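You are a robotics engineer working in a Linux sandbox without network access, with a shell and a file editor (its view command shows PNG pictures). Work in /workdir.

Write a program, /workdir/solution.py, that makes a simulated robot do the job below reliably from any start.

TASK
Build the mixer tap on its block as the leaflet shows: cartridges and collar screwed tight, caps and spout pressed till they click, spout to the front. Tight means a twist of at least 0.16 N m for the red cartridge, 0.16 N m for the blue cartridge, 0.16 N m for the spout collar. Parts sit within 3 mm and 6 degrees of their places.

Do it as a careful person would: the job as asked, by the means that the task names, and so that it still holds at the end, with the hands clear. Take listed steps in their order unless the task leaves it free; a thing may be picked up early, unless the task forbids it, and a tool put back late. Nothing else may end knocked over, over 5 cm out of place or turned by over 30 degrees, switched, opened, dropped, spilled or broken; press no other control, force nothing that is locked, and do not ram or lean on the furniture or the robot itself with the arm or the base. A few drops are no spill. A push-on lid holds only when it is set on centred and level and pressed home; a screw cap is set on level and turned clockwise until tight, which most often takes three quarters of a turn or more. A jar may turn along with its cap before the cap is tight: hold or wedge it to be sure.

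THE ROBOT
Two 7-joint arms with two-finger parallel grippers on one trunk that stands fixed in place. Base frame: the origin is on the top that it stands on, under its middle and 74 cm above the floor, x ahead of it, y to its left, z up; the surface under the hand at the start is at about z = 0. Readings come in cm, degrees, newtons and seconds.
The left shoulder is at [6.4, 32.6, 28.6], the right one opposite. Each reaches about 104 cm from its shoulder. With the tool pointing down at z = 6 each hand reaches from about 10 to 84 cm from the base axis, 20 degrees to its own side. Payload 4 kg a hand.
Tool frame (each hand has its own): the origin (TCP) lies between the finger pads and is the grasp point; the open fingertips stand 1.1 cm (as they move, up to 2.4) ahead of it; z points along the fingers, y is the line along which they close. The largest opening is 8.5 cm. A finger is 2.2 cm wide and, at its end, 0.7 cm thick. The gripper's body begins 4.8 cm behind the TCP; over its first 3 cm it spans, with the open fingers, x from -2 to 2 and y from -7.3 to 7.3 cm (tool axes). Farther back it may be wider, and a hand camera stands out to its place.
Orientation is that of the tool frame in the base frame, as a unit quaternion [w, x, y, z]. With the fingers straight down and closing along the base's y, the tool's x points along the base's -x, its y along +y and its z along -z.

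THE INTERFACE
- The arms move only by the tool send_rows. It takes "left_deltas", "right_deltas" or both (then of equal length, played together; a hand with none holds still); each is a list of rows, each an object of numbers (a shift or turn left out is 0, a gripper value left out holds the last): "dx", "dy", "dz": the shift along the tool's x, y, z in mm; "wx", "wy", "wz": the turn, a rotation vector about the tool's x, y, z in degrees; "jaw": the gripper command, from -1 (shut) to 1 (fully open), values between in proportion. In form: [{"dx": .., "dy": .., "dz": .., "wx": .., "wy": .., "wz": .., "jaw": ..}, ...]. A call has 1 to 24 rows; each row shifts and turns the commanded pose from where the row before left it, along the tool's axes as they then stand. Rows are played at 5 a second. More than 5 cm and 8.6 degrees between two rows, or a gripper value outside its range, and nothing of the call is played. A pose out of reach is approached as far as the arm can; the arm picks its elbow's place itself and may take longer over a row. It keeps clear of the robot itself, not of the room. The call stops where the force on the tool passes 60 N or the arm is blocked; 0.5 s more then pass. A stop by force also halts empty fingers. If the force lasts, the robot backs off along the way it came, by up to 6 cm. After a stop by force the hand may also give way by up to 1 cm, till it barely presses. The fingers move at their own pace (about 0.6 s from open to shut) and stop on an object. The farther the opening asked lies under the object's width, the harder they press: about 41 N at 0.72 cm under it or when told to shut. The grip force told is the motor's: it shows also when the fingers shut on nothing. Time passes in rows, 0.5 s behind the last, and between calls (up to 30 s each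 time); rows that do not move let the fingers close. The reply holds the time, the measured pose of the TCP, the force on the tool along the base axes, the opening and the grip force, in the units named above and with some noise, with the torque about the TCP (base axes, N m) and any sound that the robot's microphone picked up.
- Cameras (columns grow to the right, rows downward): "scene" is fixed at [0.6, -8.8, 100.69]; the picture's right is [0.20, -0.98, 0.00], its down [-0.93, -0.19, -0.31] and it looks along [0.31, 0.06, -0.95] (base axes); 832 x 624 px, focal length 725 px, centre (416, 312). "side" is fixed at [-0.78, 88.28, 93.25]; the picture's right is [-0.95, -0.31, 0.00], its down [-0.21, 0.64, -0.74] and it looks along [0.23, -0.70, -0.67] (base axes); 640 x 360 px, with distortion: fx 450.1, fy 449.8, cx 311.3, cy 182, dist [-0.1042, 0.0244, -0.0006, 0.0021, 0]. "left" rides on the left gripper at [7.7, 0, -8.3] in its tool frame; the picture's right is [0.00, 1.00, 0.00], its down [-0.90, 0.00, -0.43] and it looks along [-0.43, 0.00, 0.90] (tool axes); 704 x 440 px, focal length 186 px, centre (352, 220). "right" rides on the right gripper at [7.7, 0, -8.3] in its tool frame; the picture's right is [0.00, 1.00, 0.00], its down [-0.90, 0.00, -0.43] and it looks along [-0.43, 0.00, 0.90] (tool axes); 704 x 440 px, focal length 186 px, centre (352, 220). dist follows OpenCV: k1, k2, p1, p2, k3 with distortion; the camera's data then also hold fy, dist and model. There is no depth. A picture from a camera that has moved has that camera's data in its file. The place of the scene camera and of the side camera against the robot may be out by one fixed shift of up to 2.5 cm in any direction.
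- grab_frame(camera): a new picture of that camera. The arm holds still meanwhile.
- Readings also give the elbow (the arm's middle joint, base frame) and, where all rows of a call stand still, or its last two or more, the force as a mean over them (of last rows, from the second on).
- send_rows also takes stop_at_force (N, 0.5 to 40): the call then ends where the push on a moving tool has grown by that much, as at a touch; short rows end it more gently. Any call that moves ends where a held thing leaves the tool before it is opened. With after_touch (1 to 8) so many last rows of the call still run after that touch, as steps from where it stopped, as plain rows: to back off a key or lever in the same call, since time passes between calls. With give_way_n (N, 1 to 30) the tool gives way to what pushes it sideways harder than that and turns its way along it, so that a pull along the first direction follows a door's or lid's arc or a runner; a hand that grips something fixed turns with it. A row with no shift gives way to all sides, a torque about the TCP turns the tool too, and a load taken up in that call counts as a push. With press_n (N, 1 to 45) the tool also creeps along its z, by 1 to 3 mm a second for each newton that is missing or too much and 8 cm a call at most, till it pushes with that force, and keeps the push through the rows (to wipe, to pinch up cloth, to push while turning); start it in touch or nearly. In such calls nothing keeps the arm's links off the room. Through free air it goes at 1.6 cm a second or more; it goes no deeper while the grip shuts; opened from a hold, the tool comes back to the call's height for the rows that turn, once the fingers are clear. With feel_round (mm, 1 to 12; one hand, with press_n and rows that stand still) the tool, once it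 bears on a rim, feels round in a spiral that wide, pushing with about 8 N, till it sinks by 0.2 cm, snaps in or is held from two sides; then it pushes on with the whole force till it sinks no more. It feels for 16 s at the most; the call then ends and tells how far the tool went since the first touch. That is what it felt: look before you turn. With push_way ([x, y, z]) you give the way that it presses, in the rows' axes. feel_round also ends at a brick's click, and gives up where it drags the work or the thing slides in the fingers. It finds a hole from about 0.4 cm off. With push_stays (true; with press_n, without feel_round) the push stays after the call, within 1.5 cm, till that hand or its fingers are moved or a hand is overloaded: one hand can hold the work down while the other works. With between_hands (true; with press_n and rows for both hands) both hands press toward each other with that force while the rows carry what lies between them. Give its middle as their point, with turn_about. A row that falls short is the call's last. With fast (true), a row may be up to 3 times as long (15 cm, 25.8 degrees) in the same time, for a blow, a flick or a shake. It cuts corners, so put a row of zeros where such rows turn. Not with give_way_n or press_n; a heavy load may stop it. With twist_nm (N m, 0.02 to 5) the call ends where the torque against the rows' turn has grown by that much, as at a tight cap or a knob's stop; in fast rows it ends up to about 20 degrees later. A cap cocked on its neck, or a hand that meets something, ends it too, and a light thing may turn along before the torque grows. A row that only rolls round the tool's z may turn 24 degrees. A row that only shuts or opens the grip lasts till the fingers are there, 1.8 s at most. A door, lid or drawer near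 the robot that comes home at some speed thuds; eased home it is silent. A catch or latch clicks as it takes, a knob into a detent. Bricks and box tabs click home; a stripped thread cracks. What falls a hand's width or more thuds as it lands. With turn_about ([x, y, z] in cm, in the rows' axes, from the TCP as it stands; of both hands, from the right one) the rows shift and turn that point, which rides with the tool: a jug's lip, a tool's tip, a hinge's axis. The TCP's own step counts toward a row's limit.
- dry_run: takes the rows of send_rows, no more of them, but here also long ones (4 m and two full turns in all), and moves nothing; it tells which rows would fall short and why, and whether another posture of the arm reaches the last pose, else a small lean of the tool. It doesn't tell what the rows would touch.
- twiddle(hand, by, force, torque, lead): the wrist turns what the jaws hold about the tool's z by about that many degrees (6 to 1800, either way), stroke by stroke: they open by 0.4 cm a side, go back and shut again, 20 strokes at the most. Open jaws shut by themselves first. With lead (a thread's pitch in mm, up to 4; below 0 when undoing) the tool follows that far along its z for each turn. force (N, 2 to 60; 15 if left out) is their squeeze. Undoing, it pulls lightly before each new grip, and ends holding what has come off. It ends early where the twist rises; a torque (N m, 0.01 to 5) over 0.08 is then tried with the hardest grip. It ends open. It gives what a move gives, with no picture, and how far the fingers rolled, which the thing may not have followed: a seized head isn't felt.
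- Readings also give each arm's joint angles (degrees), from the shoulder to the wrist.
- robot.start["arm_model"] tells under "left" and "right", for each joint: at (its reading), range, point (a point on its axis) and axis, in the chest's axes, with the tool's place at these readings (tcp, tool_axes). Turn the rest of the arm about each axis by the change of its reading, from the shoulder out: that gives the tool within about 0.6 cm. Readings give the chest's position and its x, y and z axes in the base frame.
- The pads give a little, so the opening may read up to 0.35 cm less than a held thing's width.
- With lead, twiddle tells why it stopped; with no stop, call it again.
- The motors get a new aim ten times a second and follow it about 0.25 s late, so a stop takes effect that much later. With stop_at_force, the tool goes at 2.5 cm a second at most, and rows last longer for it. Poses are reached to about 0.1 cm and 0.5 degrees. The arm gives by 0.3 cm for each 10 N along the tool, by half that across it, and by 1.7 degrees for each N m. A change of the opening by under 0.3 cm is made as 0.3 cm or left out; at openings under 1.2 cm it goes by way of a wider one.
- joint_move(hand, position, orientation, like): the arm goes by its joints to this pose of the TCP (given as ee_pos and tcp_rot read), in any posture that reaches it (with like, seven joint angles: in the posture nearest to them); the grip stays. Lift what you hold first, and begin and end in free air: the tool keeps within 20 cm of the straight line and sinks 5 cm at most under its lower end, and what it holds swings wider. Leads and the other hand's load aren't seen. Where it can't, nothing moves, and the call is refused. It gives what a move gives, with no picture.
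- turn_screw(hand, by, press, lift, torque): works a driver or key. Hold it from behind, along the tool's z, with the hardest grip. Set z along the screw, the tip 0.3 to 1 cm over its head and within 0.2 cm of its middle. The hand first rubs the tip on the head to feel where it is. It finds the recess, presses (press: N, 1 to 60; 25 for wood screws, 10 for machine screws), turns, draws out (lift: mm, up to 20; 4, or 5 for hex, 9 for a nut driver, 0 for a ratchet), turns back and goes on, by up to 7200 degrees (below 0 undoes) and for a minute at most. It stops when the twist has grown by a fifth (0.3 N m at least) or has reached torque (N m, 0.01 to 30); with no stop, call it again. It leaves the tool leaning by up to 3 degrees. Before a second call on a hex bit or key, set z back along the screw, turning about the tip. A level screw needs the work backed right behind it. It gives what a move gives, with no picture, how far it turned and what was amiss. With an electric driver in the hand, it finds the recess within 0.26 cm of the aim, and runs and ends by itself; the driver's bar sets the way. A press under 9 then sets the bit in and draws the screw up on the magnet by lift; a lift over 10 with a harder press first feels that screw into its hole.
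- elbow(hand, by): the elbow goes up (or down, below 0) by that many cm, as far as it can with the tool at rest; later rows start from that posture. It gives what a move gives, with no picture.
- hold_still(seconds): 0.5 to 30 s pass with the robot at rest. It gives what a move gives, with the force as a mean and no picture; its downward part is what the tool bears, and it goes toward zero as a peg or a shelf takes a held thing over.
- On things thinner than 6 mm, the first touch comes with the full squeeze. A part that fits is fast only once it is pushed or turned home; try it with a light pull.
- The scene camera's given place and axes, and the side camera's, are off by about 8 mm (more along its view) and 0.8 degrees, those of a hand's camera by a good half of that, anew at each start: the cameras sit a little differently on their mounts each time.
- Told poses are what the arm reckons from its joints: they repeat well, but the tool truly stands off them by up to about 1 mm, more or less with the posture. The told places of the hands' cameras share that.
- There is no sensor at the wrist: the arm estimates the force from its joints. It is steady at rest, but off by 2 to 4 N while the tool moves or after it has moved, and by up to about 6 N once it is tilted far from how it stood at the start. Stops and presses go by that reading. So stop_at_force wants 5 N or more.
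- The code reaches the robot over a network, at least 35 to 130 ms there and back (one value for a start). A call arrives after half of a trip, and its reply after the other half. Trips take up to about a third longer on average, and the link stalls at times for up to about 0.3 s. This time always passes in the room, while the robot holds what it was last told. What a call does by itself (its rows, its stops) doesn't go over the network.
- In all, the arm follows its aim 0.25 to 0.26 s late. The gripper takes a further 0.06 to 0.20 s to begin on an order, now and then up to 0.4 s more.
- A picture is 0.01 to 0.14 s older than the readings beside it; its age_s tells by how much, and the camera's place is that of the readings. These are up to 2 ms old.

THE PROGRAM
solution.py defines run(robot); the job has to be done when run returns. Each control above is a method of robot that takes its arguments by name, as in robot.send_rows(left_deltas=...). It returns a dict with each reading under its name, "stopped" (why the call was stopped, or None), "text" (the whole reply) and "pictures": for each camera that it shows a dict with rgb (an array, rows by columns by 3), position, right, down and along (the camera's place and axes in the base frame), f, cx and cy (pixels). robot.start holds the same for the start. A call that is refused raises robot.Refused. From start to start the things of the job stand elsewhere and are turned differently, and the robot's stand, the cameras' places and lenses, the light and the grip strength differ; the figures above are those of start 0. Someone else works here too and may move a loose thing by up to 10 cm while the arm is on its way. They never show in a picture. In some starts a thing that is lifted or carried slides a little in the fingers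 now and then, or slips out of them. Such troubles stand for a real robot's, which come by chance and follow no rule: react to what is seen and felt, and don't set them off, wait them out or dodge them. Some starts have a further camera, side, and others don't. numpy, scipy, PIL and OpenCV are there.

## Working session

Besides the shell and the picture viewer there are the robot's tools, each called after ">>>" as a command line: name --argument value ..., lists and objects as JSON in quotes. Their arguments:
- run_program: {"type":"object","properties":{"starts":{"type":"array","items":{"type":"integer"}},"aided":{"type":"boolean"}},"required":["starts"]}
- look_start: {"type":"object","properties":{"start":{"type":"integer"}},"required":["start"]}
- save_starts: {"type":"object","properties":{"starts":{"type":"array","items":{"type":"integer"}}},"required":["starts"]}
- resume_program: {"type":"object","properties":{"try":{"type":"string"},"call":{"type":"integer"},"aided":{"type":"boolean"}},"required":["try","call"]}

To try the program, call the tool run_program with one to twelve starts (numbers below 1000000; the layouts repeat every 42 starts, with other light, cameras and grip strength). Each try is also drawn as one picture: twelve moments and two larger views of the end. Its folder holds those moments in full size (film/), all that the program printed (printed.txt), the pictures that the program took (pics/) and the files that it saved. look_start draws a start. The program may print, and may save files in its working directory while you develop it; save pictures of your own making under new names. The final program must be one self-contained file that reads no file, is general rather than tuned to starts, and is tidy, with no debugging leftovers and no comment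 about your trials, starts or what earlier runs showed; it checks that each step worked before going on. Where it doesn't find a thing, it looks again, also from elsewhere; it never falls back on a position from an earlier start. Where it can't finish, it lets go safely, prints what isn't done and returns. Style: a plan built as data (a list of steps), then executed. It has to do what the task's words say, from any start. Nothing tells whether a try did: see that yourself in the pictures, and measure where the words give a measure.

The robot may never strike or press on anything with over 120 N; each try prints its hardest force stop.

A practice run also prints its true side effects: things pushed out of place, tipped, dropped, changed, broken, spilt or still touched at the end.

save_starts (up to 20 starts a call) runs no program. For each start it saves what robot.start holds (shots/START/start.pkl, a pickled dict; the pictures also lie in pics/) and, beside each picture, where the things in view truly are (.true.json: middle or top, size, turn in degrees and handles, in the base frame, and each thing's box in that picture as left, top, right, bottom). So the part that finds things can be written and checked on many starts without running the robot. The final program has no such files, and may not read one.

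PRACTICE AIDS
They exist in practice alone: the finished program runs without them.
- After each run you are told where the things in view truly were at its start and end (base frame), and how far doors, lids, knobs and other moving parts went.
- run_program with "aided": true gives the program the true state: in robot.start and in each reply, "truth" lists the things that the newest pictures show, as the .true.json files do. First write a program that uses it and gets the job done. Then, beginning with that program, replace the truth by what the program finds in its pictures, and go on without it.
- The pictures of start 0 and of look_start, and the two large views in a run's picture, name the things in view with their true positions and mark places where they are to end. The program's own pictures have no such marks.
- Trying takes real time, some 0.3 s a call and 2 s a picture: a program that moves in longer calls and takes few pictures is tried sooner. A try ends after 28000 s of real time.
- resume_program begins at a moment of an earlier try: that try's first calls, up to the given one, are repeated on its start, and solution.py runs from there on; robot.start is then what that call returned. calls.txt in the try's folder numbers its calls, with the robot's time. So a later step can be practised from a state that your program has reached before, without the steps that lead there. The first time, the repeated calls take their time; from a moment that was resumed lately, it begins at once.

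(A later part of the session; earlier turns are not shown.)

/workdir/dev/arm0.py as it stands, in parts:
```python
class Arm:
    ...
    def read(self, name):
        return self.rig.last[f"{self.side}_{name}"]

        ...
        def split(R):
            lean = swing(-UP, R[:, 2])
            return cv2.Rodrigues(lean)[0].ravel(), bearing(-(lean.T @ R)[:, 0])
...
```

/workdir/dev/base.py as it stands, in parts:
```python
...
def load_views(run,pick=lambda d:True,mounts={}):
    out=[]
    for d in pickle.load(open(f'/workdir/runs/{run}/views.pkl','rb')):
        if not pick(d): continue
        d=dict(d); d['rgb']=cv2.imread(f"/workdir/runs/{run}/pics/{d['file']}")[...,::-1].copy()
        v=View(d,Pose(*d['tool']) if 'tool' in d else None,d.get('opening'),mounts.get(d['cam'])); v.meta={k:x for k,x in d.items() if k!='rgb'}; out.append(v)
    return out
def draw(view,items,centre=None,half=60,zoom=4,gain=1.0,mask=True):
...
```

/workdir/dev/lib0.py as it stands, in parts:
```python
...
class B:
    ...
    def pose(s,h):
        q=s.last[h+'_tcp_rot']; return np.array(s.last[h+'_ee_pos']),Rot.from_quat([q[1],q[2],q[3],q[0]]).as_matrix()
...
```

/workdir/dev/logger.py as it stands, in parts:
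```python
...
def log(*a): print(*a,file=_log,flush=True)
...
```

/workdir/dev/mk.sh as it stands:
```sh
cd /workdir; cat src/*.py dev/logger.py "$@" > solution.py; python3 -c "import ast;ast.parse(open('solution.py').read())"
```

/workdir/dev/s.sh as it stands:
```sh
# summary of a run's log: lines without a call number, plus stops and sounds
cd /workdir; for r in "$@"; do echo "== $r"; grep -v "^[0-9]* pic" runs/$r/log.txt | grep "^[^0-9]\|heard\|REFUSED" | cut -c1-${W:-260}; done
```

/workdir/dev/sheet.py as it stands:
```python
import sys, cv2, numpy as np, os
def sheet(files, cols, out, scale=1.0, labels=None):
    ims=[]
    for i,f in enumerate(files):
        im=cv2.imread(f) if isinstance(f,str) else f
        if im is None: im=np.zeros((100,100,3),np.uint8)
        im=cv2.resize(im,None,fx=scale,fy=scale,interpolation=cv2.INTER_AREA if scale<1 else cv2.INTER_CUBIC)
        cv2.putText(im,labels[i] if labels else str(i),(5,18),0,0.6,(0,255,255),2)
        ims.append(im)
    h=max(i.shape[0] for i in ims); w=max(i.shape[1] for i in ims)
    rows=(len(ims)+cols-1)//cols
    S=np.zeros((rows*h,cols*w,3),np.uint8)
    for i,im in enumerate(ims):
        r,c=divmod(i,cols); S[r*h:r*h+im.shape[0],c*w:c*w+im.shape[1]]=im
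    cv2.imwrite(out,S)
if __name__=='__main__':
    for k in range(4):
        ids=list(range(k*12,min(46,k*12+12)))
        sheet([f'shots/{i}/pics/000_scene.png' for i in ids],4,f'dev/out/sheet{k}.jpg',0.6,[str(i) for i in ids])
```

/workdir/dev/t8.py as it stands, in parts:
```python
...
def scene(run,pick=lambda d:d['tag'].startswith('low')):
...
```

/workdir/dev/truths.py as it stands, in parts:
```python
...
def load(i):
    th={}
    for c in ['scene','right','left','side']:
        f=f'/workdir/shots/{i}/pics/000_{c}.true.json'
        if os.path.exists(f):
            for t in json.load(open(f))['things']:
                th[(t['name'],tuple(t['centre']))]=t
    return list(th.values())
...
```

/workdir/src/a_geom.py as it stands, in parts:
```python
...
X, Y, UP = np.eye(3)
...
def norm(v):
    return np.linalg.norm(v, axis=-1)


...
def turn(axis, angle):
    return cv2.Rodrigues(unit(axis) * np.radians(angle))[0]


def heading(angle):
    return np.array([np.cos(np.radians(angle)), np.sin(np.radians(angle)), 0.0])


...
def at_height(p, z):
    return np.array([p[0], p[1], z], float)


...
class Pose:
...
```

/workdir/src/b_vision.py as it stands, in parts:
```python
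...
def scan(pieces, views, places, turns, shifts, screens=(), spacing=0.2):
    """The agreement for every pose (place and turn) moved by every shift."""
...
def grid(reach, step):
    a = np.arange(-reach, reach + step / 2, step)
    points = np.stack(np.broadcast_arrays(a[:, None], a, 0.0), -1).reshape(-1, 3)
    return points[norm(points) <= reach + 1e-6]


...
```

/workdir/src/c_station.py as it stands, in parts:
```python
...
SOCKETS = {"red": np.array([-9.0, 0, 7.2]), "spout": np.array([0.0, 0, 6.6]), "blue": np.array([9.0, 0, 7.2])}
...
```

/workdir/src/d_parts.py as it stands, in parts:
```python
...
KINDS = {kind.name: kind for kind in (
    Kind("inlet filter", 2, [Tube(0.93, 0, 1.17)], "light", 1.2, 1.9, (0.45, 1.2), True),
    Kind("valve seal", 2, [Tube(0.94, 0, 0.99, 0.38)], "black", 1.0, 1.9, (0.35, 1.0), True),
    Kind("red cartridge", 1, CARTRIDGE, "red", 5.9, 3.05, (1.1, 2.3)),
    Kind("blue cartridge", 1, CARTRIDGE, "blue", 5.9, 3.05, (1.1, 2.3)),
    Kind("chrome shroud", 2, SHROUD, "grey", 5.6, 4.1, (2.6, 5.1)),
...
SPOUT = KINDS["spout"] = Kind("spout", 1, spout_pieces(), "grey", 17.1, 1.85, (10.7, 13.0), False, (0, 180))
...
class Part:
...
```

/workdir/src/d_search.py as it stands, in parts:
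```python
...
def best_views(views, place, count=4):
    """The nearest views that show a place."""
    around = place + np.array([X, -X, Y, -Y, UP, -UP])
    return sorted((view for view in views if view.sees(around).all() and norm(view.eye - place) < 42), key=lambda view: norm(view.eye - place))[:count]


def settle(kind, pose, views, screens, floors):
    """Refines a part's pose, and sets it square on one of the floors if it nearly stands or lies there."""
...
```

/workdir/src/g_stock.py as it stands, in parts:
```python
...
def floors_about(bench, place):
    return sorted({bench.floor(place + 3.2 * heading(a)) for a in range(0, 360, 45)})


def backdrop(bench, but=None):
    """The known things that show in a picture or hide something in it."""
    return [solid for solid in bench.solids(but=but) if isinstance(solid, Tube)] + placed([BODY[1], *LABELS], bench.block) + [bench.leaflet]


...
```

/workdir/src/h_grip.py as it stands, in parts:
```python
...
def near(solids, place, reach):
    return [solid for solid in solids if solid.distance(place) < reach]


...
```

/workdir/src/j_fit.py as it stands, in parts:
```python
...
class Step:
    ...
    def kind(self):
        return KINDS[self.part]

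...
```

```bash
cd /workdir; ls src dev | head -70 | tr '\n' ' '; for r in runs/*; do echo -n "$r:$(ls $r/pics 2>/dev/null | wc -l) "; done; echo; ls shots/0 shots/0/pics | tr '\n' ' '; grep -c standing src/i_handle.py; W=200 sh dev/s.sh 022_start0 | head -52
```

```text
dev: aid.py arm0.py base.py exp.py f1.py fake.py g1.py g2.py g3.py geo.py k0.py k1.py lf.py lg.sh lib0.py lm.sh logger.py mats.pkl mk.sh mounts.pkl mounts2.pkl off.sh offline.py ortho.py out p1.py s.sh s1.py sheet.py spy.py st.py state.py t1.py t2.py t3.py t4.py t5.py t6.py t7.py t8.py t8.sh t9.py truths.py v.py w.py wall0.py walls.pkl x.py  src: a_geom.py b_vision.py c_station.py d_parts.py d_search.py e_arm.py f_room.py g_bench.py g_stock.py h_grip.py i_handle.py j_fit.py k_plan.py runs/004_start0:0 runs/005_start0:0 runs/005_start1:0 runs/005_start11:0 runs/005_start5:0 runs/006_start0:0 runs/006_start3:0 runs/006_start35:0 runs/006_start9:0 runs/007_start0:0 runs/008_start0:0 runs/009_start0:0 runs/010_start0:0 runs/011_start0:0 runs/011_start3:0 runs/011_start35:0 runs/011_start5:0 runs/012_start1:0 runs/012_start11:0 runs/012_start14:0 runs/012_start19:0 runs/012_start28:0 runs/012_start35:0 runs/012_start45:0 runs/012_start6:0 runs/012_start8:0 runs/013_start2:0 runs/014_start2:0 runs/015_start2:0 runs/016_start2:0 runs/017_start2:0 runs/018_start2:0 runs/019_start13:0 runs/020_start0:0 runs/020_start13:0 runs/021_start13:0 runs/021_start2:0 runs/022_start0:0 runs/022_start13:0 
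shots/0: pics start.pkl  shots/0/pics: 000_left.json 000_left.png 000_left.true.json 000_right.json 000_right.png 000_right.true.json 000_scene.json 000_scene.png 000_scene.true.json 000_side.json 000_side.png 000_side.true.json 5
== 022_start0
stock 67 38s fil0.9 sea1.4 MISS(chrome shroud t0) han1.0 fil1.3 sea1.5 shr0.7 han0.9 sea2.5 bus1.6 car2.4 cap2.1 car2.1 cap1.7 col1.6 EXTRA(chrome shroud 1.0 [ 15. -18.   3.]) blots 50
SURVEYED spout [ 41.33 -42.34   1.  ] 0.37 180 44s
STEP inlet filter red t 135.2 cpu 49
stock 73 15s fil1.4 MISS(chrome shroud t0) cap1.9 blots 48
take inlet filter left [ 24.26 -40.5    1.6 ] tilt 0 tool 10 hold [-0.14 -0.    3.08] cost 1.1 | true [24.2, -40.5, 1.6] tilt 0 yaw 151.0 z [1.0, 2.2]
  sighted [-0.04 -0.02] 0.6
  true in hand (array([ 0.07, -0.01, -0.02]), 0)
  in hand [-0.02 -0.    0.  ] agree 0.27
  lined up; spins 33
  lowered to 6.89 asked 6.86
  FITTED inlet filter [36.3, -11.4, 4.6] tilt 0 yaw 161.0 z [4.0, 5.2] socket [ 36.31 -11.35]
STEP inlet filter blue t 233.2 cpu 66
stock 107 14s fil1.1 sea2.5 blots 53
take inlet filter left [20.78 23.44  0.6 ] tilt 0 tool 20 hold [ 0.93 -0.    2.86] cost 1.6 | true [20.8, 23.4, 0.6] tilt 0 yaw 156.0 z [0.0, 1.2]
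  sighted [ 0.05 -0.03] 0.35
  true in hand (array([-0.07,  0.  , -0.01]), 0)
  in hand [-0.15 -0.01  0.  ] agree 0.46
  lined up; spins 32
  lowered to 7.03 asked 7.03
  FITTED inlet filter [18.3, -12.7, 4.6] tilt 0 yaw 90.0 z [4.0, 5.2] socket [ 18.39 -12.67]
STEP valve seal red t 291.2 cpu 80
stock 137 16s sea1.5 han1.0 blots 56
take valve seal right [ 41.71 -35.54   1.5 ] tilt 0 tool 0 hold [0.   0.   2.79] cost 0.3 | true [41.7, -35.5, 1.5] tilt 0 yaw 10.0 z [1.0, 2.0]
  sighted [-0.03  0.02] 0.63
  true in hand (array([ 0.02,  0.05, -0.02]), 1)
  in hand [-0.06  0.   -0.  ] agree 0.28
  socket [-0.04 -0.08]
  lined up; spins 33
  lowered to 6.96 asked 6.96
  FITTED valve seal [36.2, -11.4, 5.7] tilt 0 yaw 61.0 z [5.2, 6.2] socket [ 36.27 -11.41]
STEP valve seal blue t 348.2 cpu 98
stock 166 25s sea1.6 col1.6 EXTRA(spout bush 0.8 [52. 19.  1.]) blots 62
take valve seal left [49.2  21.89  1.5 ] tilt 0 tool 0 hold [0.   0.   2.79] cost 0.1 | true [49.2, 21.9, 1.5] tilt 0 yaw 45.0 z [1.0, 2.0]
  sighted [-0.04  0.  ] 0.65
  true in hand (array([-0.03, -0.04,  0.02]), 0)
  in hand [-0.06 -0.01  0.  ] agree 0.46
  lined up; spins 33
  lowered to 6.96 asked 7.0
  FITTED valve seal [18.4, -12.7, 5.7] tilt 0 yaw -13.0 z [5.2, 6.2] socket [ 18.39 -12.64]
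STEP red cartridge red t 412.2 cpu 126
stock 193 22s han1.0 car2.2 blots 60
take red cartridge left [32.35 18.32  3.95] tilt 0 tool 0 hold [0.   0.   3.47] cost 0.1 | true [32.3, 18.4, 4.0] tilt 0 yaw 84.0 z [1.0, 6.9]
  sighted [-0.01 -0.  ] 0.5
  true in hand (array([-0.06,  0.04, -0.09]), 0)
  in hand [-0.01  0.01 -0.  ] agree 0.39
  socket [ 0.01 -0.06]
  lined up; spins 16
  lowered to 6.71 asked 6.35
  pressed top -0.19 False
  FITTED red cartridge [36.3, -11.4, 9.3] tilt 0 yaw 140.0 z [6.3, 12.2] socket [ 36.34 -11.38]
STEP blue cartridge blue t 575.6 cpu 150
```

```bash
cd /workdir; cat > dev/oracle.py <<'E'

def take_stock(bench,views,region,doubted=None):
    T=[]
    for v in reversed(VIEWS[-len(views):] if views else []):
        for t in v['truth'] or []:
            if t['name'] in KINDS and not any(u['name']==t['name'] and (KINDS[t['name']].count==1 or norm(np.subtract(u['centre'],t['centre']))<11 and u not in v['truth'] or u['centre']==t['centre']) for u in T): T.append(t)
    bench.parts=[p for p in bench.parts if p.held or p.fitted or p.kind is SPOUT or not(region(p.middle) and best_views(views,p.middle))]
    for t in T:
        c=np.array(t['centre']); k=KINDS[t['name']]
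        if not region(c) or any(norm((bench.block(s)-c)[:2])<1.5 for s in SOCKETS.values()) or any(p.kind is k and norm(p.middle-c)<1 for p in bench.parts): continue
        if t['tilt']<3 or k.reversible and t['tilt']>177: bench.parts.append(Part(k,Pose(at_height(c,t['foot_top_z'][0]),turn(UP,t['yaw'])),2))
        else:
            Rs=np.array([turn(heading(a),t['tilt'])@turn(UP,s) for a in range(0,360,12 if k.round else 30) for s in ((0,) if k.round else range(0,90,15))])
            V=best_views(views,c); S=near(backdrop(bench),c,12); sc=scan(k.pieces,V,c-Rs[:,:,2]*k.height/2,Rs,grid(.2,.1),S).max(1)
            F=[p for j in np.argsort(-sc)[:3] for p in settle(k,Pose(c-Rs[j][:,2]*k.height/2,Rs[j]),V,S,floors_about(bench,c))] if V else []
            if F: bench.parts.append(max(F,key=lambda p:p.merit))
_sg=sighted
def sighted(kind,pose,view,screens):
    s,c=_sg(kind,pose,view,screens); ok=any(t['name']==kind.name and norm(pose(kind.height/2*UP)-t['centre'])<.5 for t in VIEWS[-1]['truth'])
    if ok!=(c>.15 and norm(s)<.35): log('  SIGHT WRONG',s,c,ok)
    return (s*(norm(s)<.2),max(c,.16)) if ok else (s,0)
E
sh dev/mk.sh dev/oracle.py dev/spy.py; grep "twidd" runs/022_start0/log.txt | head -9 | cut -c60-260
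```

```text
6 [36.26, -11.41, 10.16] F [0.8, 0.3, -0.9] Tz -0.04 o 4.54 0  fingers rolled: 150.0 strokes: 2
1 [36.25, -11.46, 10.11] F [-0.7, 0.5, -0.5] Tz -0.03 o 4.54 0  fingers rolled: 150.0 strokes: 2
5 [36.29, -11.4, 10.06] F [-1.1, -1.2, -1.5] Tz -0.13 o 4.46 0  fingers rolled: 150.0 strokes: 2
0 [36.26, -11.46, 9.97] F [-1.6, 0.4, -1.3] Tz -0.04 o 4.54 0  fingers rolled: 150.0 strokes: 2
9 [36.27, -11.43, 9.91] F [-1.0, -0.3, -0.5] Tz -0.07 o 4.54 0  fingers rolled: 150.0 strokes: 2
4 [36.25, -11.43, 9.8] F [0.4, -0.8, 0.7] Tz -0.08 o 4.54 0  fingers rolled: 150.0 strokes: 2
8 [36.27, -11.45, 9.8] F [-0.5, 0.0, -0.1] Tz -0.06 o 4.54 0  fingers rolled: 150.0 strokes: 2
4 [36.43, -11.37, 9.77] F [-0.4, 0.2, 1.6] Tz -0.02 o 4.54 0 the twist at the wrist rose to the torque asked for fingers rolled: 21.0 strokes: 2
7 [18.36, -12.71, 10.15] F [0.4, -0.5, 0.2] Tz -0.03 o 4.54 0  fingers rolled: 150.0 strokes: 2
```

>>> run_program --starts '[0,1,5,6,14,28]' --aided true

```text
start 0: the program ran to its end; ended at 2606 s after 1440 calls; force stops 0; side effects: none; picture: runs/023_start0/film.png
truly, at the start (base frame, cm): mixer body middle [27.3, -12.0, 3.6], turned -176.0 degrees; inlet filter middle [20.8, 23.4, 0.6], turned 156.0 degrees; valve seal middle [49.2, 21.9, 1.5], turned 45.0 degrees; chrome shroud middle [40.6, 28.2, 3.8], turned 54.0 degrees; cross handle middle [40.6, 17.4, 1.9], turned 2.0 degrees; inlet filter middle [24.2, -40.5, 1.6], turned 151.0 degrees; valve seal middle [41.7, -35.5, 1.5], turned 10.0 degrees; chrome shroud middle [25.8, -34.9, 3.8], turned 56.0 degrees; cross handle middle [42.7, -29.1, 1.9], turned 47.0 degrees; spout seal middle [25.5, 24.8, 1.5], turned -18.0 degrees; spout bush middle [33.8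, 34.6, 0.8], turned 177.0 degrees; red cartridge middle [32.3, 18.4, 4.0], turned 84.0 degrees; red index cap middle [27.8, 31.5, 1.7], turned -113.0 degrees; blue cartridge middle [27.6, -29.4, 4.0], turned 84.0 degrees; blue index cap middle [19.1, -41.2, 1.7], turned -15.0 degrees; spout collar middle [47.8, 26.9, 2.0], turned 84.0 degrees
truly, at the end (base frame, cm): mixer body middle [27.4, -12.1, 3.6], turned -176.0 degrees; inlet filter middle [36.4, -11.4, 4.6], turned 110.0 degrees; valve seal middle [36.3, -11.5, 5.7], turned 4.0 degrees; chrome shroud middle [36.3, -11.4, 6.8], turned 4.0 degrees; cross handle middle [18.4, -12.7, 10.5], turned 4.0 degrees; inlet filter middle [18.4, -12.7, 4.6], turned 46.0 degrees; valve seal middle [18.4, -12.8, 5.7], turned 63.0 degrees; chrome shroud middle [18.4, -12.8, 6.8], turned 153.0 degrees; cross handle middle [36.3, -11.4, 10.5], turned 94.0 degrees; spout seal middle [27.4, -12.1, 4.5], turned -26.0 degrees; spout bush middle [27.4, -12.1, 5.8], turned 105.0 degrees; red cartridge middle [36.3, -11.4, 9.3], turned -14.0 degrees; red index cap middle [36.3, -11.4, 12.1], turned -146.0 degrees; blue cartridge middle [18.4, -12.7, 9.3], turned 176.0 degrees; blue index cap middle [18.4, -12.7, 12.1], turned -6.0 degrees; spout collar middle [47.8, 26.9, 2.0], turned 84.0 degrees
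inlet filter, blue socket: the inlet filter has slid in the fingers
spout bush, spout socket: a move was stopped: stopped in row 2 (left hand): the held thing left the tool; the commanded pose is now the measured one
spout bush, spout socket: no spout bush is to be seen
spout bush, spout socket: no spout bush is to be seen
spout bush, spout socket: no spout bush is to be seen
spout bush, spout socket: no spout bush is to be seen
spout bush, spout socket: no spout bush is to be seen
spout bush, spout socket: no spout bush is to be seen
spout bush, spout socket: no spout bush is to be seen
Stopped: no spout bush is to be seen. Not done: spout bush (spout socket); spout collar (spout socket); spout (spout socket)

start 1: the program ran to its end; ended at 2323 s after 1305 calls; force stops 0; side effects: none; picture: runs/023_start1/film.png
truly, at the start (base frame, cm): mixer body middle [28.3, -9.8, 3.6], turned -179.0 degrees; inlet filter middle [18.7, 8.7, 0.6], turned -77.0 degrees; valve seal middle [18.4, 20.5, 1.5], turned -127.0 degrees; chrome shroud middle [30.4, 20.7, 3.8], turned 24.0 degrees; cross handle middle [37.4, 16.0, 1.9], turned -87.0 degrees; inlet filter middle [22.8, -29.6, 0.6], turned 61.0 degrees; valve seal middle [52.8, -35.0, 0.5], turned -143.0 degrees; chrome shroud middle [31.7, -41.5, 3.8], turned -145.0 degrees; cross handle middle [48.1, -28.3, 1.2], turned 106.0 degrees; spout seal middle [29.7, 10.1, 1.1], turned 114.0 degrees; spout bush middle [40.1, 32.5, 1.2], turned -175.0 degrees; red cartridge middle [29.5, 14.7, 4.0], turned 93.0 degrees; red index cap middle [21.4, 25.3, 1.7], turned 93.0 degrees; blue cartridge middle [32.7, -34.3, 4.0], turned 92.0 degrees; blue index cap middle [25.7, -45.6, 1.7], turned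 92.0 degrees; spout collar middle [43.4, 25.5, 2.0], turned 93.0 degrees
truly, at the end (base frame, cm): mixer body middle [28.3, -9.8, 3.6], turned -179.0 degrees; inlet filter middle [37.3, -9.6, 4.6], turned -54.0 degrees; valve seal middle [37.4, -9.6, 5.7], turned -126.0 degrees; chrome shroud middle [37.3, -9.7, 6.8], turned 1.0 degrees; cross handle middle [37.3, -9.7, 10.5], turned -89.0 degrees; inlet filter middle [19.3, -9.9, 4.6], turned 58.0 degrees; valve seal middle [19.2, -9.9, 5.7], turned -77.0 degrees; chrome shroud middle [19.3, -10.0, 6.8], turned -69.0 degrees; cross handle middle [19.3, -9.9, 10.5], turned 1.0 degrees; spout seal middle [29.7, 10.1, 1.1], turned 114.0 degrees; spout bush middle [40.1, 32.5, 1.2], turned -175.0 degrees; red cartridge middle [37.3, -9.6, 9.3], turned -177.0 degrees; red index cap middle [37.3, -9.6, 12.1], turned 51.0 degrees; blue cartridge middle [19.3, -9.9, 9.3], turned -167.0 degrees; blue index cap middle [25.7, -45.6, 1.7], turned 92.0 degrees; spout collar middle [43.4, 25.5, 2.0], turned 93.0 degrees
red index cap, red socket: a move was stopped: stopped in row 2 (right hand): the held thing left the tool; the commanded pose is now the measured one
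red index cap, red socket: no red index cap is to be seen
red index cap, red socket: no red index cap is to be seen
red index cap, red socket: no red index cap is to be seen
red index cap, red socket: no red index cap is to be seen
red index cap, red socket: no red index cap is to be seen
red index cap, red socket: no red index cap is to be seen
red index cap, red socket: no red index cap is to be seen
Stopped: no red index cap is to be seen. Not done: red index cap (red socket); blue index cap (blue socket); spout seal (spout socket); spout bush (spout socket); spout collar (spout socket); spout (spout socket)

start 5: the program ran to its end; ended at 1778 s after 941 calls; force stops 7, the hardest at 71 N; side effects: none; picture: runs/023_start5/film.png
truly, at the start (base frame, cm): mixer body middle [23.6, -3.5, 3.6], turned 46.0 degrees; inlet filter middle [28.5, 28.1, 1.6], turned 67.0 degrees; valve seal middle [45.3, 35.8, 0.5], turned 7.0 degrees; chrome shroud middle [19.6, 22.2, 2.0], turned -94.0 degrees; cross handle middle [42.8, 22.7, 1.9], turned 101.0 degrees; inlet filter middle [48.3, -30.8, 1.6], turned 6.0 degrees; valve seal middle [31.9, -31.9, 1.5], turned -102.0 degrees; chrome shroud middle [26.2, -46.3, 2.1], turned 167.0 degrees; cross handle middle [39.7, -26.4, 1.9], turned 133.0 degrees; spout seal middle [35.3, 15.5, 1.0], turned -14.0 degrees; spout bush middle [52.2, 21.2, 1.8], turned -94.0 degrees; red cartridge middle [35.9, 22.3, 2.5], turned -98.0 degrees; red index cap middle [28.1, 32.0, 1.7], turned 86.0 degrees; blue cartridge middle [31.1, -27.4, 4.0], turned 86.0 degrees; blue index cap middle [22.8, -37.8, 1.7], turned 86.0 degrees; spout collar middle [50.1, 30.9, 2.0], turned 82.0 degrees
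truly, at the end (base frame, cm): mixer body middle [23.6, -3.5, 3.6], turned 46.0 degrees; chrome shroud middle [17.2, -10.0, 6.8], turned -144.0 degrees; cross handle middle [29.8, 3.0, 10.5], turned 47.0 degrees; valve seal middle [29.9, 3.0, 5.7], turned -44.0 degrees; chrome shroud middle [29.8, 3.0, 6.8], turned -119.0 degrees; cross handle middle [17.3, -9.9, 10.5], turned -134.0 degrees; spout seal middle [23.6, -3.5, 4.5], turned -170.0 degrees; spout bush middle [23.5, -3.5, 5.8], turned -167.0 degrees; red cartridge middle [17.3, -9.9, 9.3], turned -22.0 degrees; red index cap middle [17.3, -9.9, 12.1], turned 71.0 degrees; blue cartridge middle [29.8, 3.0, 9.3], turned -151.0 degrees; blue index cap middle [29.8, 3.0, 12.1], turned 127.0 degrees; spout collar middle [23.6, -3.5, 6.4], turned 27.0 degrees; swan-neck spout middle [44.9, -33.3, 9.5], turned -172.0 degrees; dishcloth middle [21.2, 73.0, 0.3], its own corners [[6.9, 90.0, 0.3], [4.4, 59.9, 0.5], [34.6, 56.7, 0.3], [37.2, 86.9, 0.3]], 100% lying open; spout board middle [34.4, -32.0, 2.0], turned -93.0 degrees
inlet filter, red socket: the inlet filter is not where it was seen
chrome shroud, blue socket: the chrome shroud does not go into its place
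chrome shroud, blue socket: a move was stopped: stopped (right hand): the force on the tool passed its limit at 71 N (the readings are from after the stop); the commanded pose is now the measured one
spout seal, spout socket: a move was stopped: stopped in row 3 (left hand): the held thing left the tool; the commanded pose is now the measured one
spout, spout socket: the fingers met something beside the spout
spout, spout socket: the fingers met something beside the spout
spout, spout socket: the fingers met something beside the spout
spout, spout socket: the fingers met something beside the spout
spout, spout socket: the fingers met something beside the spout
spout, spout socket: the fingers met something beside the spout
spout, spout socket: the fingers met something beside the spout
spout, spout socket: the fingers met something beside the spout
Stopped: the fingers met something beside the spout. Not done: spout (spout socket)

start 6: the program ran to its end; ended at 2029 s after 1069 calls; force stops 2, the hardest at 61 N; side effects: none; picture: runs/023_start6/film.png
truly, at the start (base frame, cm): mixer body middle [27.5, -5.3, 3.6], turned 172.0 degrees; inlet filter middle [43.7, 40.8, 0.9], turned 173.0 degrees; valve seal middle [26.0, 40.7, 1.5], turned -97.0 degrees; chrome shroud middle [32.4, 32.2, 3.8], turned 137.0 degrees; cross handle middle [39.0, 25.5, 1.9], turned -179.0 degrees; inlet filter middle [42.7, -24.6, 1.6], turned 25.0 degrees; valve seal middle [16.1, -17.1, 0.9], turned 4.0 degrees; chrome shroud middle [33.1, -29.5, 3.8], turned -180.0 degrees; cross handle middle [15.0, -26.0, 1.9], turned 75.0 degrees; spout seal middle [40.1, 19.0, 0.5], turned 146.0 degrees; spout bush middle [45.3, 22.0, 1.8], turned 114.0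 degrees; red cartridge middle [32.7, 25.3, 4.0], turned 83.0 degrees; red index cap middle [26.5, 37.1, 1.7], turned 83.0 degrees; blue cartridge middle [23.7, -23.9, 2.5], turned -39.0 degrees; blue index cap middle [15.9, -35.0, 1.7], turned -58.0 degrees; spout collar middle [48.3, 33.6, 2.0], turned 83.0 degrees
truly, at the end (base frame, cm): mixer body middle [27.5, -5.1, 3.6], turned 173.0 degrees; inlet filter middle [18.6, -4.0, 4.6], turned -56.0 degrees; valve seal middle [36.4, -6.4, 5.7], turned 164.0 degrees; chrome shroud middle [18.5, -4.0, 6.8], turned 72.0 degrees; cross handle middle [36.4, -6.3, 10.5], turned 172.0 degrees; inlet filter middle [36.4, -6.3, 4.6], turned 54.0 degrees; valve seal middle [18.6, -4.0, 5.7], turned 18.0 degrees; chrome shroud middle [36.4, -6.4, 6.8], turned 114.0 degrees; cross handle middle [18.6, -4.0, 10.5], turned 82.0 degrees; spout seal middle [40.1, 19.0, 0.5], turned 146.0 degrees; spout bush middle [45.3, 22.0, 1.8], turned 114.0 degrees; red cartridge middle [36.4, -6.3, 9.3], turned 146.0 degrees; red index cap middle [36.4, -6.3, 12.1], turned -17.0 degrees; blue cartridge middle [18.5, -4.0, 9.3], turned 86.0 degrees; blue index cap middle [12.3, -27.6, 1.7], turned -58.0 degrees; spout collar middle [48.3, 33.6, 2.0], turned 83.0 degrees
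red index cap, red socket: a move was stopped: stopped (right hand): the force on the tool passed its limit at 61 N (the readings are from after the stop); the commanded pose is now the measured one
red index cap, red socket: a move was stopped: stopped (right hand): the arm was blocked (hand on something outside); the commanded pose is now the measured one
red index cap, red socket: a move was stopped: stopped in row 2 (right hand): the held thing left the tool; the commanded pose is now the measured one
red index cap, red socket: no red index cap is to be seen
red index cap, red socket: a move was stopped: stopped (right hand): the force on the tool passed its limit at 60 N (the readings are from after the stop); the commanded pose is now the measured one
red index cap, red socket: no red index cap is to be seen
red index cap, red socket: no red index cap is to be seen
red index cap, red socket: no red index cap is to be seen
Stopped: no red index cap is to be seen. Not done: red index cap (red socket); blue index cap (blue socket); spout seal (spout socket); spout bush (spout socket); spout collar (spout socket); spout (spout socket)

start 14: the program ran to its end; ended at 2606 s after 1423 calls; force stops 0; side effects: none; picture: runs/023_start14/film.png
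truly, at the start (base frame, cm): mixer body middle [28.6, -20.6, 3.6], turned -70.0 degrees; inlet filter middle [42.8, 19.6, 0.9], turned 173.0 degrees; valve seal middle [30.8, 15.5, 1.5], turned -11.0 degrees; chrome shroud middle [34.1, 9.9, 3.8], turned 81.0 degrees; cross handle middle [40.0, 3.9, 1.9], turned -95.0 degrees; inlet filter middle [15.0, -54.5, 0.6], turned -8.0 degrees; valve seal middle [24.2, -60.0, 0.9], turned -3.0 degrees; chrome shroud middle [22.2, -45.2, 3.8], turned -8.0 degrees; cross handle middle [42.3, -48.2, 1.9], turned -114.0 degrees; spout seal middle [25.2, 2.7, 1.5], turned -99.0 degrees; spout bush middle [23.3, 21.7, 1.2], turned 180.0 degrees; red cartridge middle [31.9, 3.8, 4.0], turned 85.0 degrees; red index cap middle [25.4, 15.4, 1.7], turned 85.0 degrees; blue cartridge middle [31.2, -42.6, 2.5], turned 149.0 degrees; blue index cap middle [21.3, -54.7, 1.7], turned 86.0 degrees; spout collar middle [49.1, 13.4, 2.0], turned 142.0 degrees
truly, at the end (base frame, cm): mixer body middle [28.6, -20.6, 3.6], turned -70.0 degrees; inlet filter middle [31.7, -29.0, 4.6], turned -31.0 degrees; valve seal middle [25.5, -12.1, 5.7], turned -47.0 degrees; chrome shroud middle [31.8, -29.1, 6.8], turned -41.0 degrees; cross handle middle [25.4, -12.2, 10.5], turned -160.0 degrees; inlet filter middle [25.5, -12.2, 4.6], turned 110.0 degrees; valve seal middle [31.8, -29.1, 5.7], turned 22.0 degrees; chrome shroud middle [25.5, -12.3, 6.8], turned 20.0 degrees; cross handle middle [31.7, -29.1, 10.5], turned -70.0 degrees; spout seal middle [25.2, 2.7, 1.5], turned -99.0 degrees; spout bush middle [23.3, 21.7, 1.2], turned 180.0 degrees; red cartridge middle [25.4, -12.2, 9.3], turned 175.0 degrees; red index cap middle [25.4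, -12.2, 12.1], turned 61.0 degrees; blue cartridge middle [31.7, -29.1, 9.3], turned 93.0 degrees; blue index cap middle [21.3, -54.8, 1.7], turned 86.0 degrees; spout collar middle [49.1, 13.4, 2.0], turned 142.0 degrees
red index cap, red socket: a move was stopped: stopped in row 2 (left hand): the held thing left the tool; the commanded pose is now the measured one
red index cap, red socket: no red index cap is to be seen
red index cap, red socket: no red index cap is to be seen
red index cap, red socket: no red index cap is to be seen
red index cap, red socket: no red index cap is to be seen
red index cap, red socket: no red index cap is to be seen
red index cap, red socket: no red index cap is to be seen
red index cap, red socket: no red index cap is to be seen
Stopped: no red index cap is to be seen. Not done: red index cap (red socket); blue index cap (blue socket); spout seal (spout socket); spout bush (spout socket); spout collar (spout socket); spout (spout socket)

start 28: the program ran to its end; ended at 1584 s after 771 calls; force stops 0; side effects: none; picture: runs/023_start28/film.png
truly, at the start (base frame, cm): mixer body middle [28.4, -9.4, 3.6], turned -97.0 degrees; inlet filter middle [44.6, 29.2, 0.6], turned -13.0 degrees; valve seal middle [38.9, 8.8, 1.0], turned 147.0 degrees; chrome shroud middle [28.8, 25.4, 3.8], turned -8.0 degrees; cross handle middle [43.4, 15.1, 1.9], turned -19.0 degrees; inlet filter middle [21.6, -48.8, 1.0], turned 81.0 degrees; valve seal middle [23.0, -28.0, 1.0], turned 24.0 degrees; chrome shroud middle [8.6, -51.3, 2.0], turned -44.0 degrees; cross handle middle [36.1, -39.0, 1.9], turned 71.0 degrees; spout seal middle [33.7, 30.0, 1.1], turned 103.0 degrees; spout bush middle [39.4, 24.7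, 1.8], turned -111.0 degrees; red cartridge middle [30.6, 14.5, 4.0], turned 83.0 degrees; red index cap middle [24.5, 26.3, 1.7], turned 83.0 degrees; blue cartridge middle [25.1, -33.2, 4.0], turned 83.0 degrees; blue index cap middle [18.1, -44.0, 1.7], turned -45.0 degrees; spout collar middle [46.2, 22.8, 2.0], turned 83.0 degrees
truly, at the end (base frame, cm): 
chrome shroud, blue socket: the chrome shroud is not where it was seen
chrome shroud, blue socket: the chrome shroud is not where it was seen
chrome shroud, blue socket: there is no clear way
chrome shroud, blue socket: there is no clear way
chrome shroud, blue socket: the chrome shroud is not where it was seen
chrome shroud, blue socket: the chrome shroud is not where it was seen
chrome shroud, blue socket: no chrome shroud is to be seen
chrome shroud, blue socket: no chrome shroud is to be seen
Stopped: no chrome shroud is to be seen. Not done: chrome shroud (blue socket); cross handle (red socket); cross handle (blue socket); red index cap (red socket); blue index cap (blue socket); spout seal (spout socket); spout bush (spout socket); spout collar (spout socket); spout (spout socket)
```

```bash
cd /workdir; df -h . | tail -1; cat > dev/keep.sh <<'E'
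cd /workdir; for r in "$@"; do mkdir -p data/$r; cp -l runs/$r/pics/*t.png runs/$r/pics/*scene.png data/$r/ 2>/dev/null; done; du -sh data
E
sh dev/keep.sh $(ls runs | grep ^023); sed -i 's#/workdir/runs/{run}/pics/#/workdir/data/{run}/#' dev/base.py
f(){ sed -n "/$2/,/$3/p" runs/$1/log.txt | sed -n '/lined up/,$p' | grep -v " pic " | sed 's/ (right hand)//;s/ (left hand)//;s/the force on the tool changed.*got/TOUCH/;s/send_ //;s/, .push_way.: \[[^]]*\]//;s/stopped in row//;s/ Tz [-0-9.]*//;s/ t [0-9.]*//' | cut -c1-150 | head -$4; echo; }
f 023_start0 "STEP red index" "STEP blue index" 14; f 023_start1 "STEP red index" "TROUBLE" 8;  f 023_start6 "STEP red index" "TROUBLE" 8; f 023_start0 "STEP spout bush" "TROUBLE" 9; f 023_start5 "STEP spout bush" "STEP spout coll" 12
```

```text
/dev/vda        252G  2.6G   79G   4% /
827M	data
  lined up; spins 33
501 r {'stop_at_force': 7} [36.32, -11.36, 14.28] F [-0.5, -0.3, 5.6] o 2.09 40 
502 r {'press_n': 10} [36.34, -11.34, 14.28] F [0.2, -0.4, 8.3] o 2.09 40 
503 r {'press_n': 20} [36.35, -11.34, 14.26] F [-2.1, -2.3, 19.5] o 2.09 41 
504 r  [36.31, -11.36, 14.28] F [1.3, -0.4, 0.5] o 2.95 0 
505 r  [36.31, -11.38, 17.47] F [-0.7, -0.3, 1.3] o 2.95 0 
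506 r  [36.31, -11.38, 17.45] F [-0.5, -0.1, 1.4] o 1.44 0 
507 r  [36.31, -11.38, 17.45] F [-0.6, -0.1, 1.1] o 1.15 0 
508 r  [36.22, -11.4, 16.28] F [0.2, -0.2, 0.3] o 1.15 0 
509 r {'stop_at_force': 7} [36.32, -11.37, 15.26] F [0.4, -0.5, 1.9] o 1.15 0  6: TOUCH
510 r {'press_n': 40} [36.36, -11.33, 15.08] F [-6.9, -6.7, 41.0] o 1.22 3  heard: snap
511 r  [36.24, -11.41, 17.33] F [-0.6, 0.0, 0.6] o 1.15 0 
512 r  [36.24, -11.42, 17.32] F [-0.5, -0.4, 0.4] o 1.44 0 
  pressed top -0.07 True

  lined up; spins 34
471 r {'stop_at_force': 7} [37.24, -9.67, 14.28] F [-0.1, 0.1, 4.6] o 2.08 30 
472 r {'press_n': 10} [37.26, -9.63, 14.26] F [-0.3, 0.1, 10.4] o 2.08 30 
473 r {'press_n': 20} [37.25, -9.64, 14.17] F [-3.5, -3.2, 18.7] o 2.08 31  heard: snap
474 r  [37.25, -9.64, 14.17] F [0.8, 0.0, 0.3] o 2.88 0 
475 r  [37.21, -9.67, 17.35] F [0.1, 1.2, -1.0] o 2.88 0 
476 r  [37.21, -9.67, 17.35] F [0.1, 1.2, -0.9] o 1.48 0 
477 r  [37.21, -9.67, 17.35] F [0.1, 1.2, -1.0] o 1.2 0 


  lined up; spins 33
622 l {'stop_at_force': 7} [27.71, -12.0, 9.47] F [-1.4, 0.9, 3.5] o 2.38 39 
  lowered to 6.38 asked 6.03
623 l  [27.71, -12.0, 9.46] F [-0.7, -0.6, -2.4] o 3.24 0 
624 l  [27.7, -12.03, 13.11] F [-0.1, -0.6, 0.7] o 3.24 0 
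625 l  [27.7, -12.03, 13.11] F [0.0, -0.7, 0.7] o 1.55 0 
626 l  [27.7, -12.03, 13.11] F [-0.1, -0.7, 0.7] o 1.22 0 
627 l  [27.29, -12.02, 10.7] F [-1.7, -0.8, -0.5] o 1.22 0 
628 l {'stop_at_force': 7} [27.27, -12.01, 10.3] F [-1.6, -0.7, -1.8] o 1.22 0  4: TOUCH

  lined up; spins 33
747 l {'stop_at_force': 7} [23.44, -3.66, 9.48] F [-0.1, 0.0, 0.1] o 2.3 40  5: TOUCH
  lowered to 6.42 asked 6.06
748 l  [23.44, -3.66, 9.47] F [0.1, -0.3, -0.4] o 3.24 0 
749 l  [23.47, -3.61, 13.51] F [0.1, 0.7, -1.1] o 3.24 0 
750 l  [23.46, -3.59, 13.5] F [0.1, 0.3, -1.0] o 1.51 0 
751 l  [23.46, -3.59, 13.5] F [-0.1, 0.5, -1.0] o 1.22 0 
752 l  [23.61, -3.4, 11.08] F [1.9, 1.3, 0.3] o 1.22 0 
753 l {'stop_at_force': 7} [23.61, -3.43, 9.02] F [0.2, 2.1, 2.0] o 1.22 0  9: TOUCH
754 l {'press_n': 40} [23.63, -3.43, 9.02] F [-2.6, 10.9, 39.1] o 1.3 1 
755 l  [23.54, -3.37, 11.34] F [1.1, 0.6, -2.2] o 1.22 0 
756 l  [23.54, -3.36, 11.32] F [1.0, 0.6, -2.3] o 1.51 0 
```

```bash
cd /workdir; cat > dev/f.sh <<'E'
# f.sh run from to from2 n
sed -n "/$2/,/$3/p" /workdir/runs/$1/log.txt | sed -n "/$4/,\$p" | grep -v " pic " | sed 's/ (right hand)//;s/ (left hand)//;s/the force on the tool changed.*got/TOUCH/;s/send_ //;s/, .push_way.: \[[^]]*\]//;s/stopped in row//;s/ Tz [-0-9.]*//;s/ t [0-9.]*//;s/stop_at_force/saf/;s/ q \[.*\]//;s/(the readings.*stop)//' | cut -c1-${W:-170} | head -$5; echo
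E
sh dev/f.sh 023_start5 "STEP chrome shroud blue" "STEP cross" "true in hand" 200 | grep -v "^[0-9]* [lr]  \[\|joint\|^stock" | head -22;  sh dev/f.sh 023_start5 "STEP spout spout" "TROUBLE" "^take" 7; grep SURVEYED runs/023*/log.txt | cut -c10-;  sh dev/f.sh 023_start28 "STEP chrome shroud blue" "STEP cross" "STEP" 400 | grep "^[^0-9]" | head -14
```

```text
  true in hand (array([-0.24, -0.  ,  2.22]), 0)
  in hand [ 0.03 -0.    0.  ] agree 0.15
  lined up; spins 33
449 r {'saf': 7} [29.89, 3.11, 11.11] F [2.4, 0.9, 1.6] o 3.96 39  23: TOUCH
450 r {'press_n': 8, 'feel_round': 3} [30.12, 3.21, 11.06] F [-3.2, 1.3, 6.3] o 3.96 39  the right tool went since the first touch: [0.22, 0.11, -0.06]
451 r {'saf': 7} [30.12, 3.18, 11.05] F [-1.2, 1.7, -1.1] o 3.96 39  3: TOUCH
TROUBLE in lower_to : the chrome shroud does not go into its place
SET DOWN chrome shroud
456 r {'saf': 6} [15.38, 11.17, 7.01] F [0.0, 0.7, 0.0] o 3.96 39  3: TOUCH
take chrome shroud right [15.6 11.1  2.8] tilt 0 tool 0 hold [0.   0.   4.86] cost 0.0 | true [15.6, 11.1, 2.8] tilt 0 yaw -105.0 z [0.0, 5.6]
TROUBLE in take : a move was stopped: stopped: the force on the tool passed its limit at 71 N ; the commanded pose is now the measured one
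take chrome shroud right [15.6 11.1  2.8] tilt 0 tool 0 hold [0.   0.   4.86] cost 0.0 | true [15.6, 11.1, 2.8] tilt 0 yaw -105.0 z [0.0, 5.6]
  sighted [-0.01  0.12] 0.45
484 r {'saf': 8} [15.64, 11.22, 4.82] F [0.8, -0.2, 2.9] o 5.4 0 
  true in hand (array([-0.02, -0.03, -0.03]), 0)
  in hand [ 0.05 -0.    0.  ] agree 0.37
  lined up; spins 33
497 r {'saf': 7} [29.85, 3.02, 10.45] F [0.9, 0.8, 0.2] o 4.07 41 
498 r {'saf': 7} [29.82, 3.0, 8.95] F [1.9, 1.0, 1.2] o 4.07 40 
  lowered to 4.09 asked 3.95
504 r {'saf': 7} [29.82, 3.0, 12.0] F [0.6, -0.5, 2.1] o 1.15 0  9: TOUCH
505 r {'press_n': 10} [29.85, 3.04, 11.99] F [-0.4, -2.2, 8.8] o 1.15 0 
take spout right [ 44.97 -40.34   9.55] tilt 0 tool 0 hold [ 0.    0.   13.14] cost 0.1 | true None
822 r  [37.82, -34.0, 22.19] F [-0.3, 0.9, -2.4] o 1.51 0 
823 r joint  [45.0, -40.35, 22.36] F [-1.4, 2.2, -0.3] o 1.51 0 
824 r  [44.99, -40.33, 22.37] F [-1.6, 2.2, -0.3] o 3.13 0 
825 r {'saf': 8} [45.13, -40.5, 18.48] F [0.2, 0.0, 4.1] o 3.13 0  11: the force on the tool passed its limit at 60 N 
TROUBLE in take : the fingers met something beside the spout

start0/log.txt:SURVEYED spout [ 41.38 -42.15   1.  ] 0.33 180 3s
start1/log.txt:SURVEYED spout [ 48.24 -45.13   1.  ] 0.33 -180 4s
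start14/log.txt:SURVEYED spout [ 43.76 -56.81   1.  ] 0.29 180 4s
start28/log.txt:SURVEYED spout [ 38.63 -46.32   1.  ] 0.35 180 4s
start5/log.txt:SURVEYED spout [ 44.91 -40.41   1.  ] 0.24 180 4s
start6/log.txt:SURVEYED spout [ 40.3  -34.46   1.  ] 0.33 180 3s
STEP chrome shroud blue cpu 18
stock 400 0s shr*0.6 OFF(e0.40 tilt 90/90) blots 0
REARRANGE chrome shroud
take chrome shroud left [  8.63 -51.24   2.39] tilt 90 tool 40 hold [2.95 0.   3.93] cost 2.2 | true [8.6, -51.3, 2.0] tilt 90 yaw -44.0 z [-0.5, 4.5]
  SIGHT WRONG [-0.27  0.34  0.  ] 0.21583686906563515 True
  sighted [-0.  0.] 0.22
SET DOWN chrome shroud
stock 423 0s shr*0.5 OFF(e0.25 tilt 176/180) blots 0
REARRANGE chrome shroud
take chrome shroud right [11.19 11.66  3.01] tilt 176 tool 36 hold [-2.47 -0.   -1.8 ] cost 5.0 | true [11.3, 11.6, 2.8] tilt 180 yaw -175.0 z [0.0, 5.6]
  SIGHT WRONG [ 0.01 -0.06  0.  ] 0.4097325258333593 False
  sighted [ 0.01 -0.06] 0
TROUBLE in take : the chrome shroud is not where it was seen
stock 441 0s shr*0.5 blots 0
```

```bash
cd /workdir; grep -B4 "limit at 71" runs/023_start5/log.txt | head -5 | cut -c1-200; cat >> dev/base.py <<'E'
def info(run):
    I=pickle.load(open(f'/workdir/runs/{run}/info.pkl','rb'))
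    return [Pose(*m) for m in I['mats']],Pose(*I['block']),{c:Pose(*m) for c,m in I['mounts'].items()},Pose(*I['spout'])
def metas(run): return pickle.load(open(f'/workdir/runs/{run}/views.pkl','rb'))
def get_views(run,ns): ns=set(ns); return load_views(run,lambda d:d['n'] in ns,info(run)[2])
def groups(run,word):
    G=[]; last=None
    for d in metas(run):
        if d['tag'].startswith(word):
            if d['tag']!=last or word=='inspect' and len(G[-1])==3: G.append([])
            G[-1].append(d)
        last=d['tag']
    return G
def target(g):
    p=np.array([*map(float,g[0]['tag'].split()[1:]),2]); c=[t for t in g[-1]['truth'] if t['name'] in KINDS and norm((t['centre']-p)[:2])<1.5]
    return p,(c[0] if c and all(any(u['centre']==c[0]['centre'] for u in d['truth']) for d in g) else None)
R23=[f'023_start{i}' for i in (0,1,5,6,14,28)]
E
cat > dev/c.py <<'E'
exec(open('/workdir/dev/base.py').read())
ims=[];L=[]
for run in ('023_start0','023_start5','023_start28'):
    seen=set()
    for g in groups(run,'inspect'):
        p,t=target(g)
        if t and 'shroud' in t['name'] and (t['tilt'],t['centre'][2]>3) not in seen and len(g)==3:
            seen.add((t['tilt'],t['centre'][2]>3))
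            for v in get_views(run,[d['n'] for d in g]): ims.append(draw(v,[],np.array(t['centre']),62,1.35,1.5,False)); L.append(f"{run[9:]} {v.meta['n']} t{t['tilt']}")
sheet(ims,6,'dev/out/a.jpg',1,L)
E
python3 dev/c.py 2>&1 | tail -3
```

```text
467 pic inspect 15.4 11.1 520_left.png
stock 467 0s shr2.0 blots 0
take chrome shroud right [15.6 11.1  2.8] tilt 0 tool 0 hold [0.   0.   4.86] cost 0.0 | true [15.6, 11.1, 2.8] tilt 0 yaw -105.0 z [0.0, 5.6]
468 l joint  t 984.6 [24.33, 59.22, 24.02] F [1.8, -0.6, -1.6] Tz 0.05 o 1.48 0 q [-51   6   5 113  -1  61   2] 
469 r joint  t 987.9 [40.71, -32.28, 21.53] F [0.3, 1.8, 0.7] Tz -0.09 o 1.91 0 q [ -9  14 -10 109  -1  60  -4] stopped (right hand): the force on the tool passed its limit at 71 N (the readings are f
```

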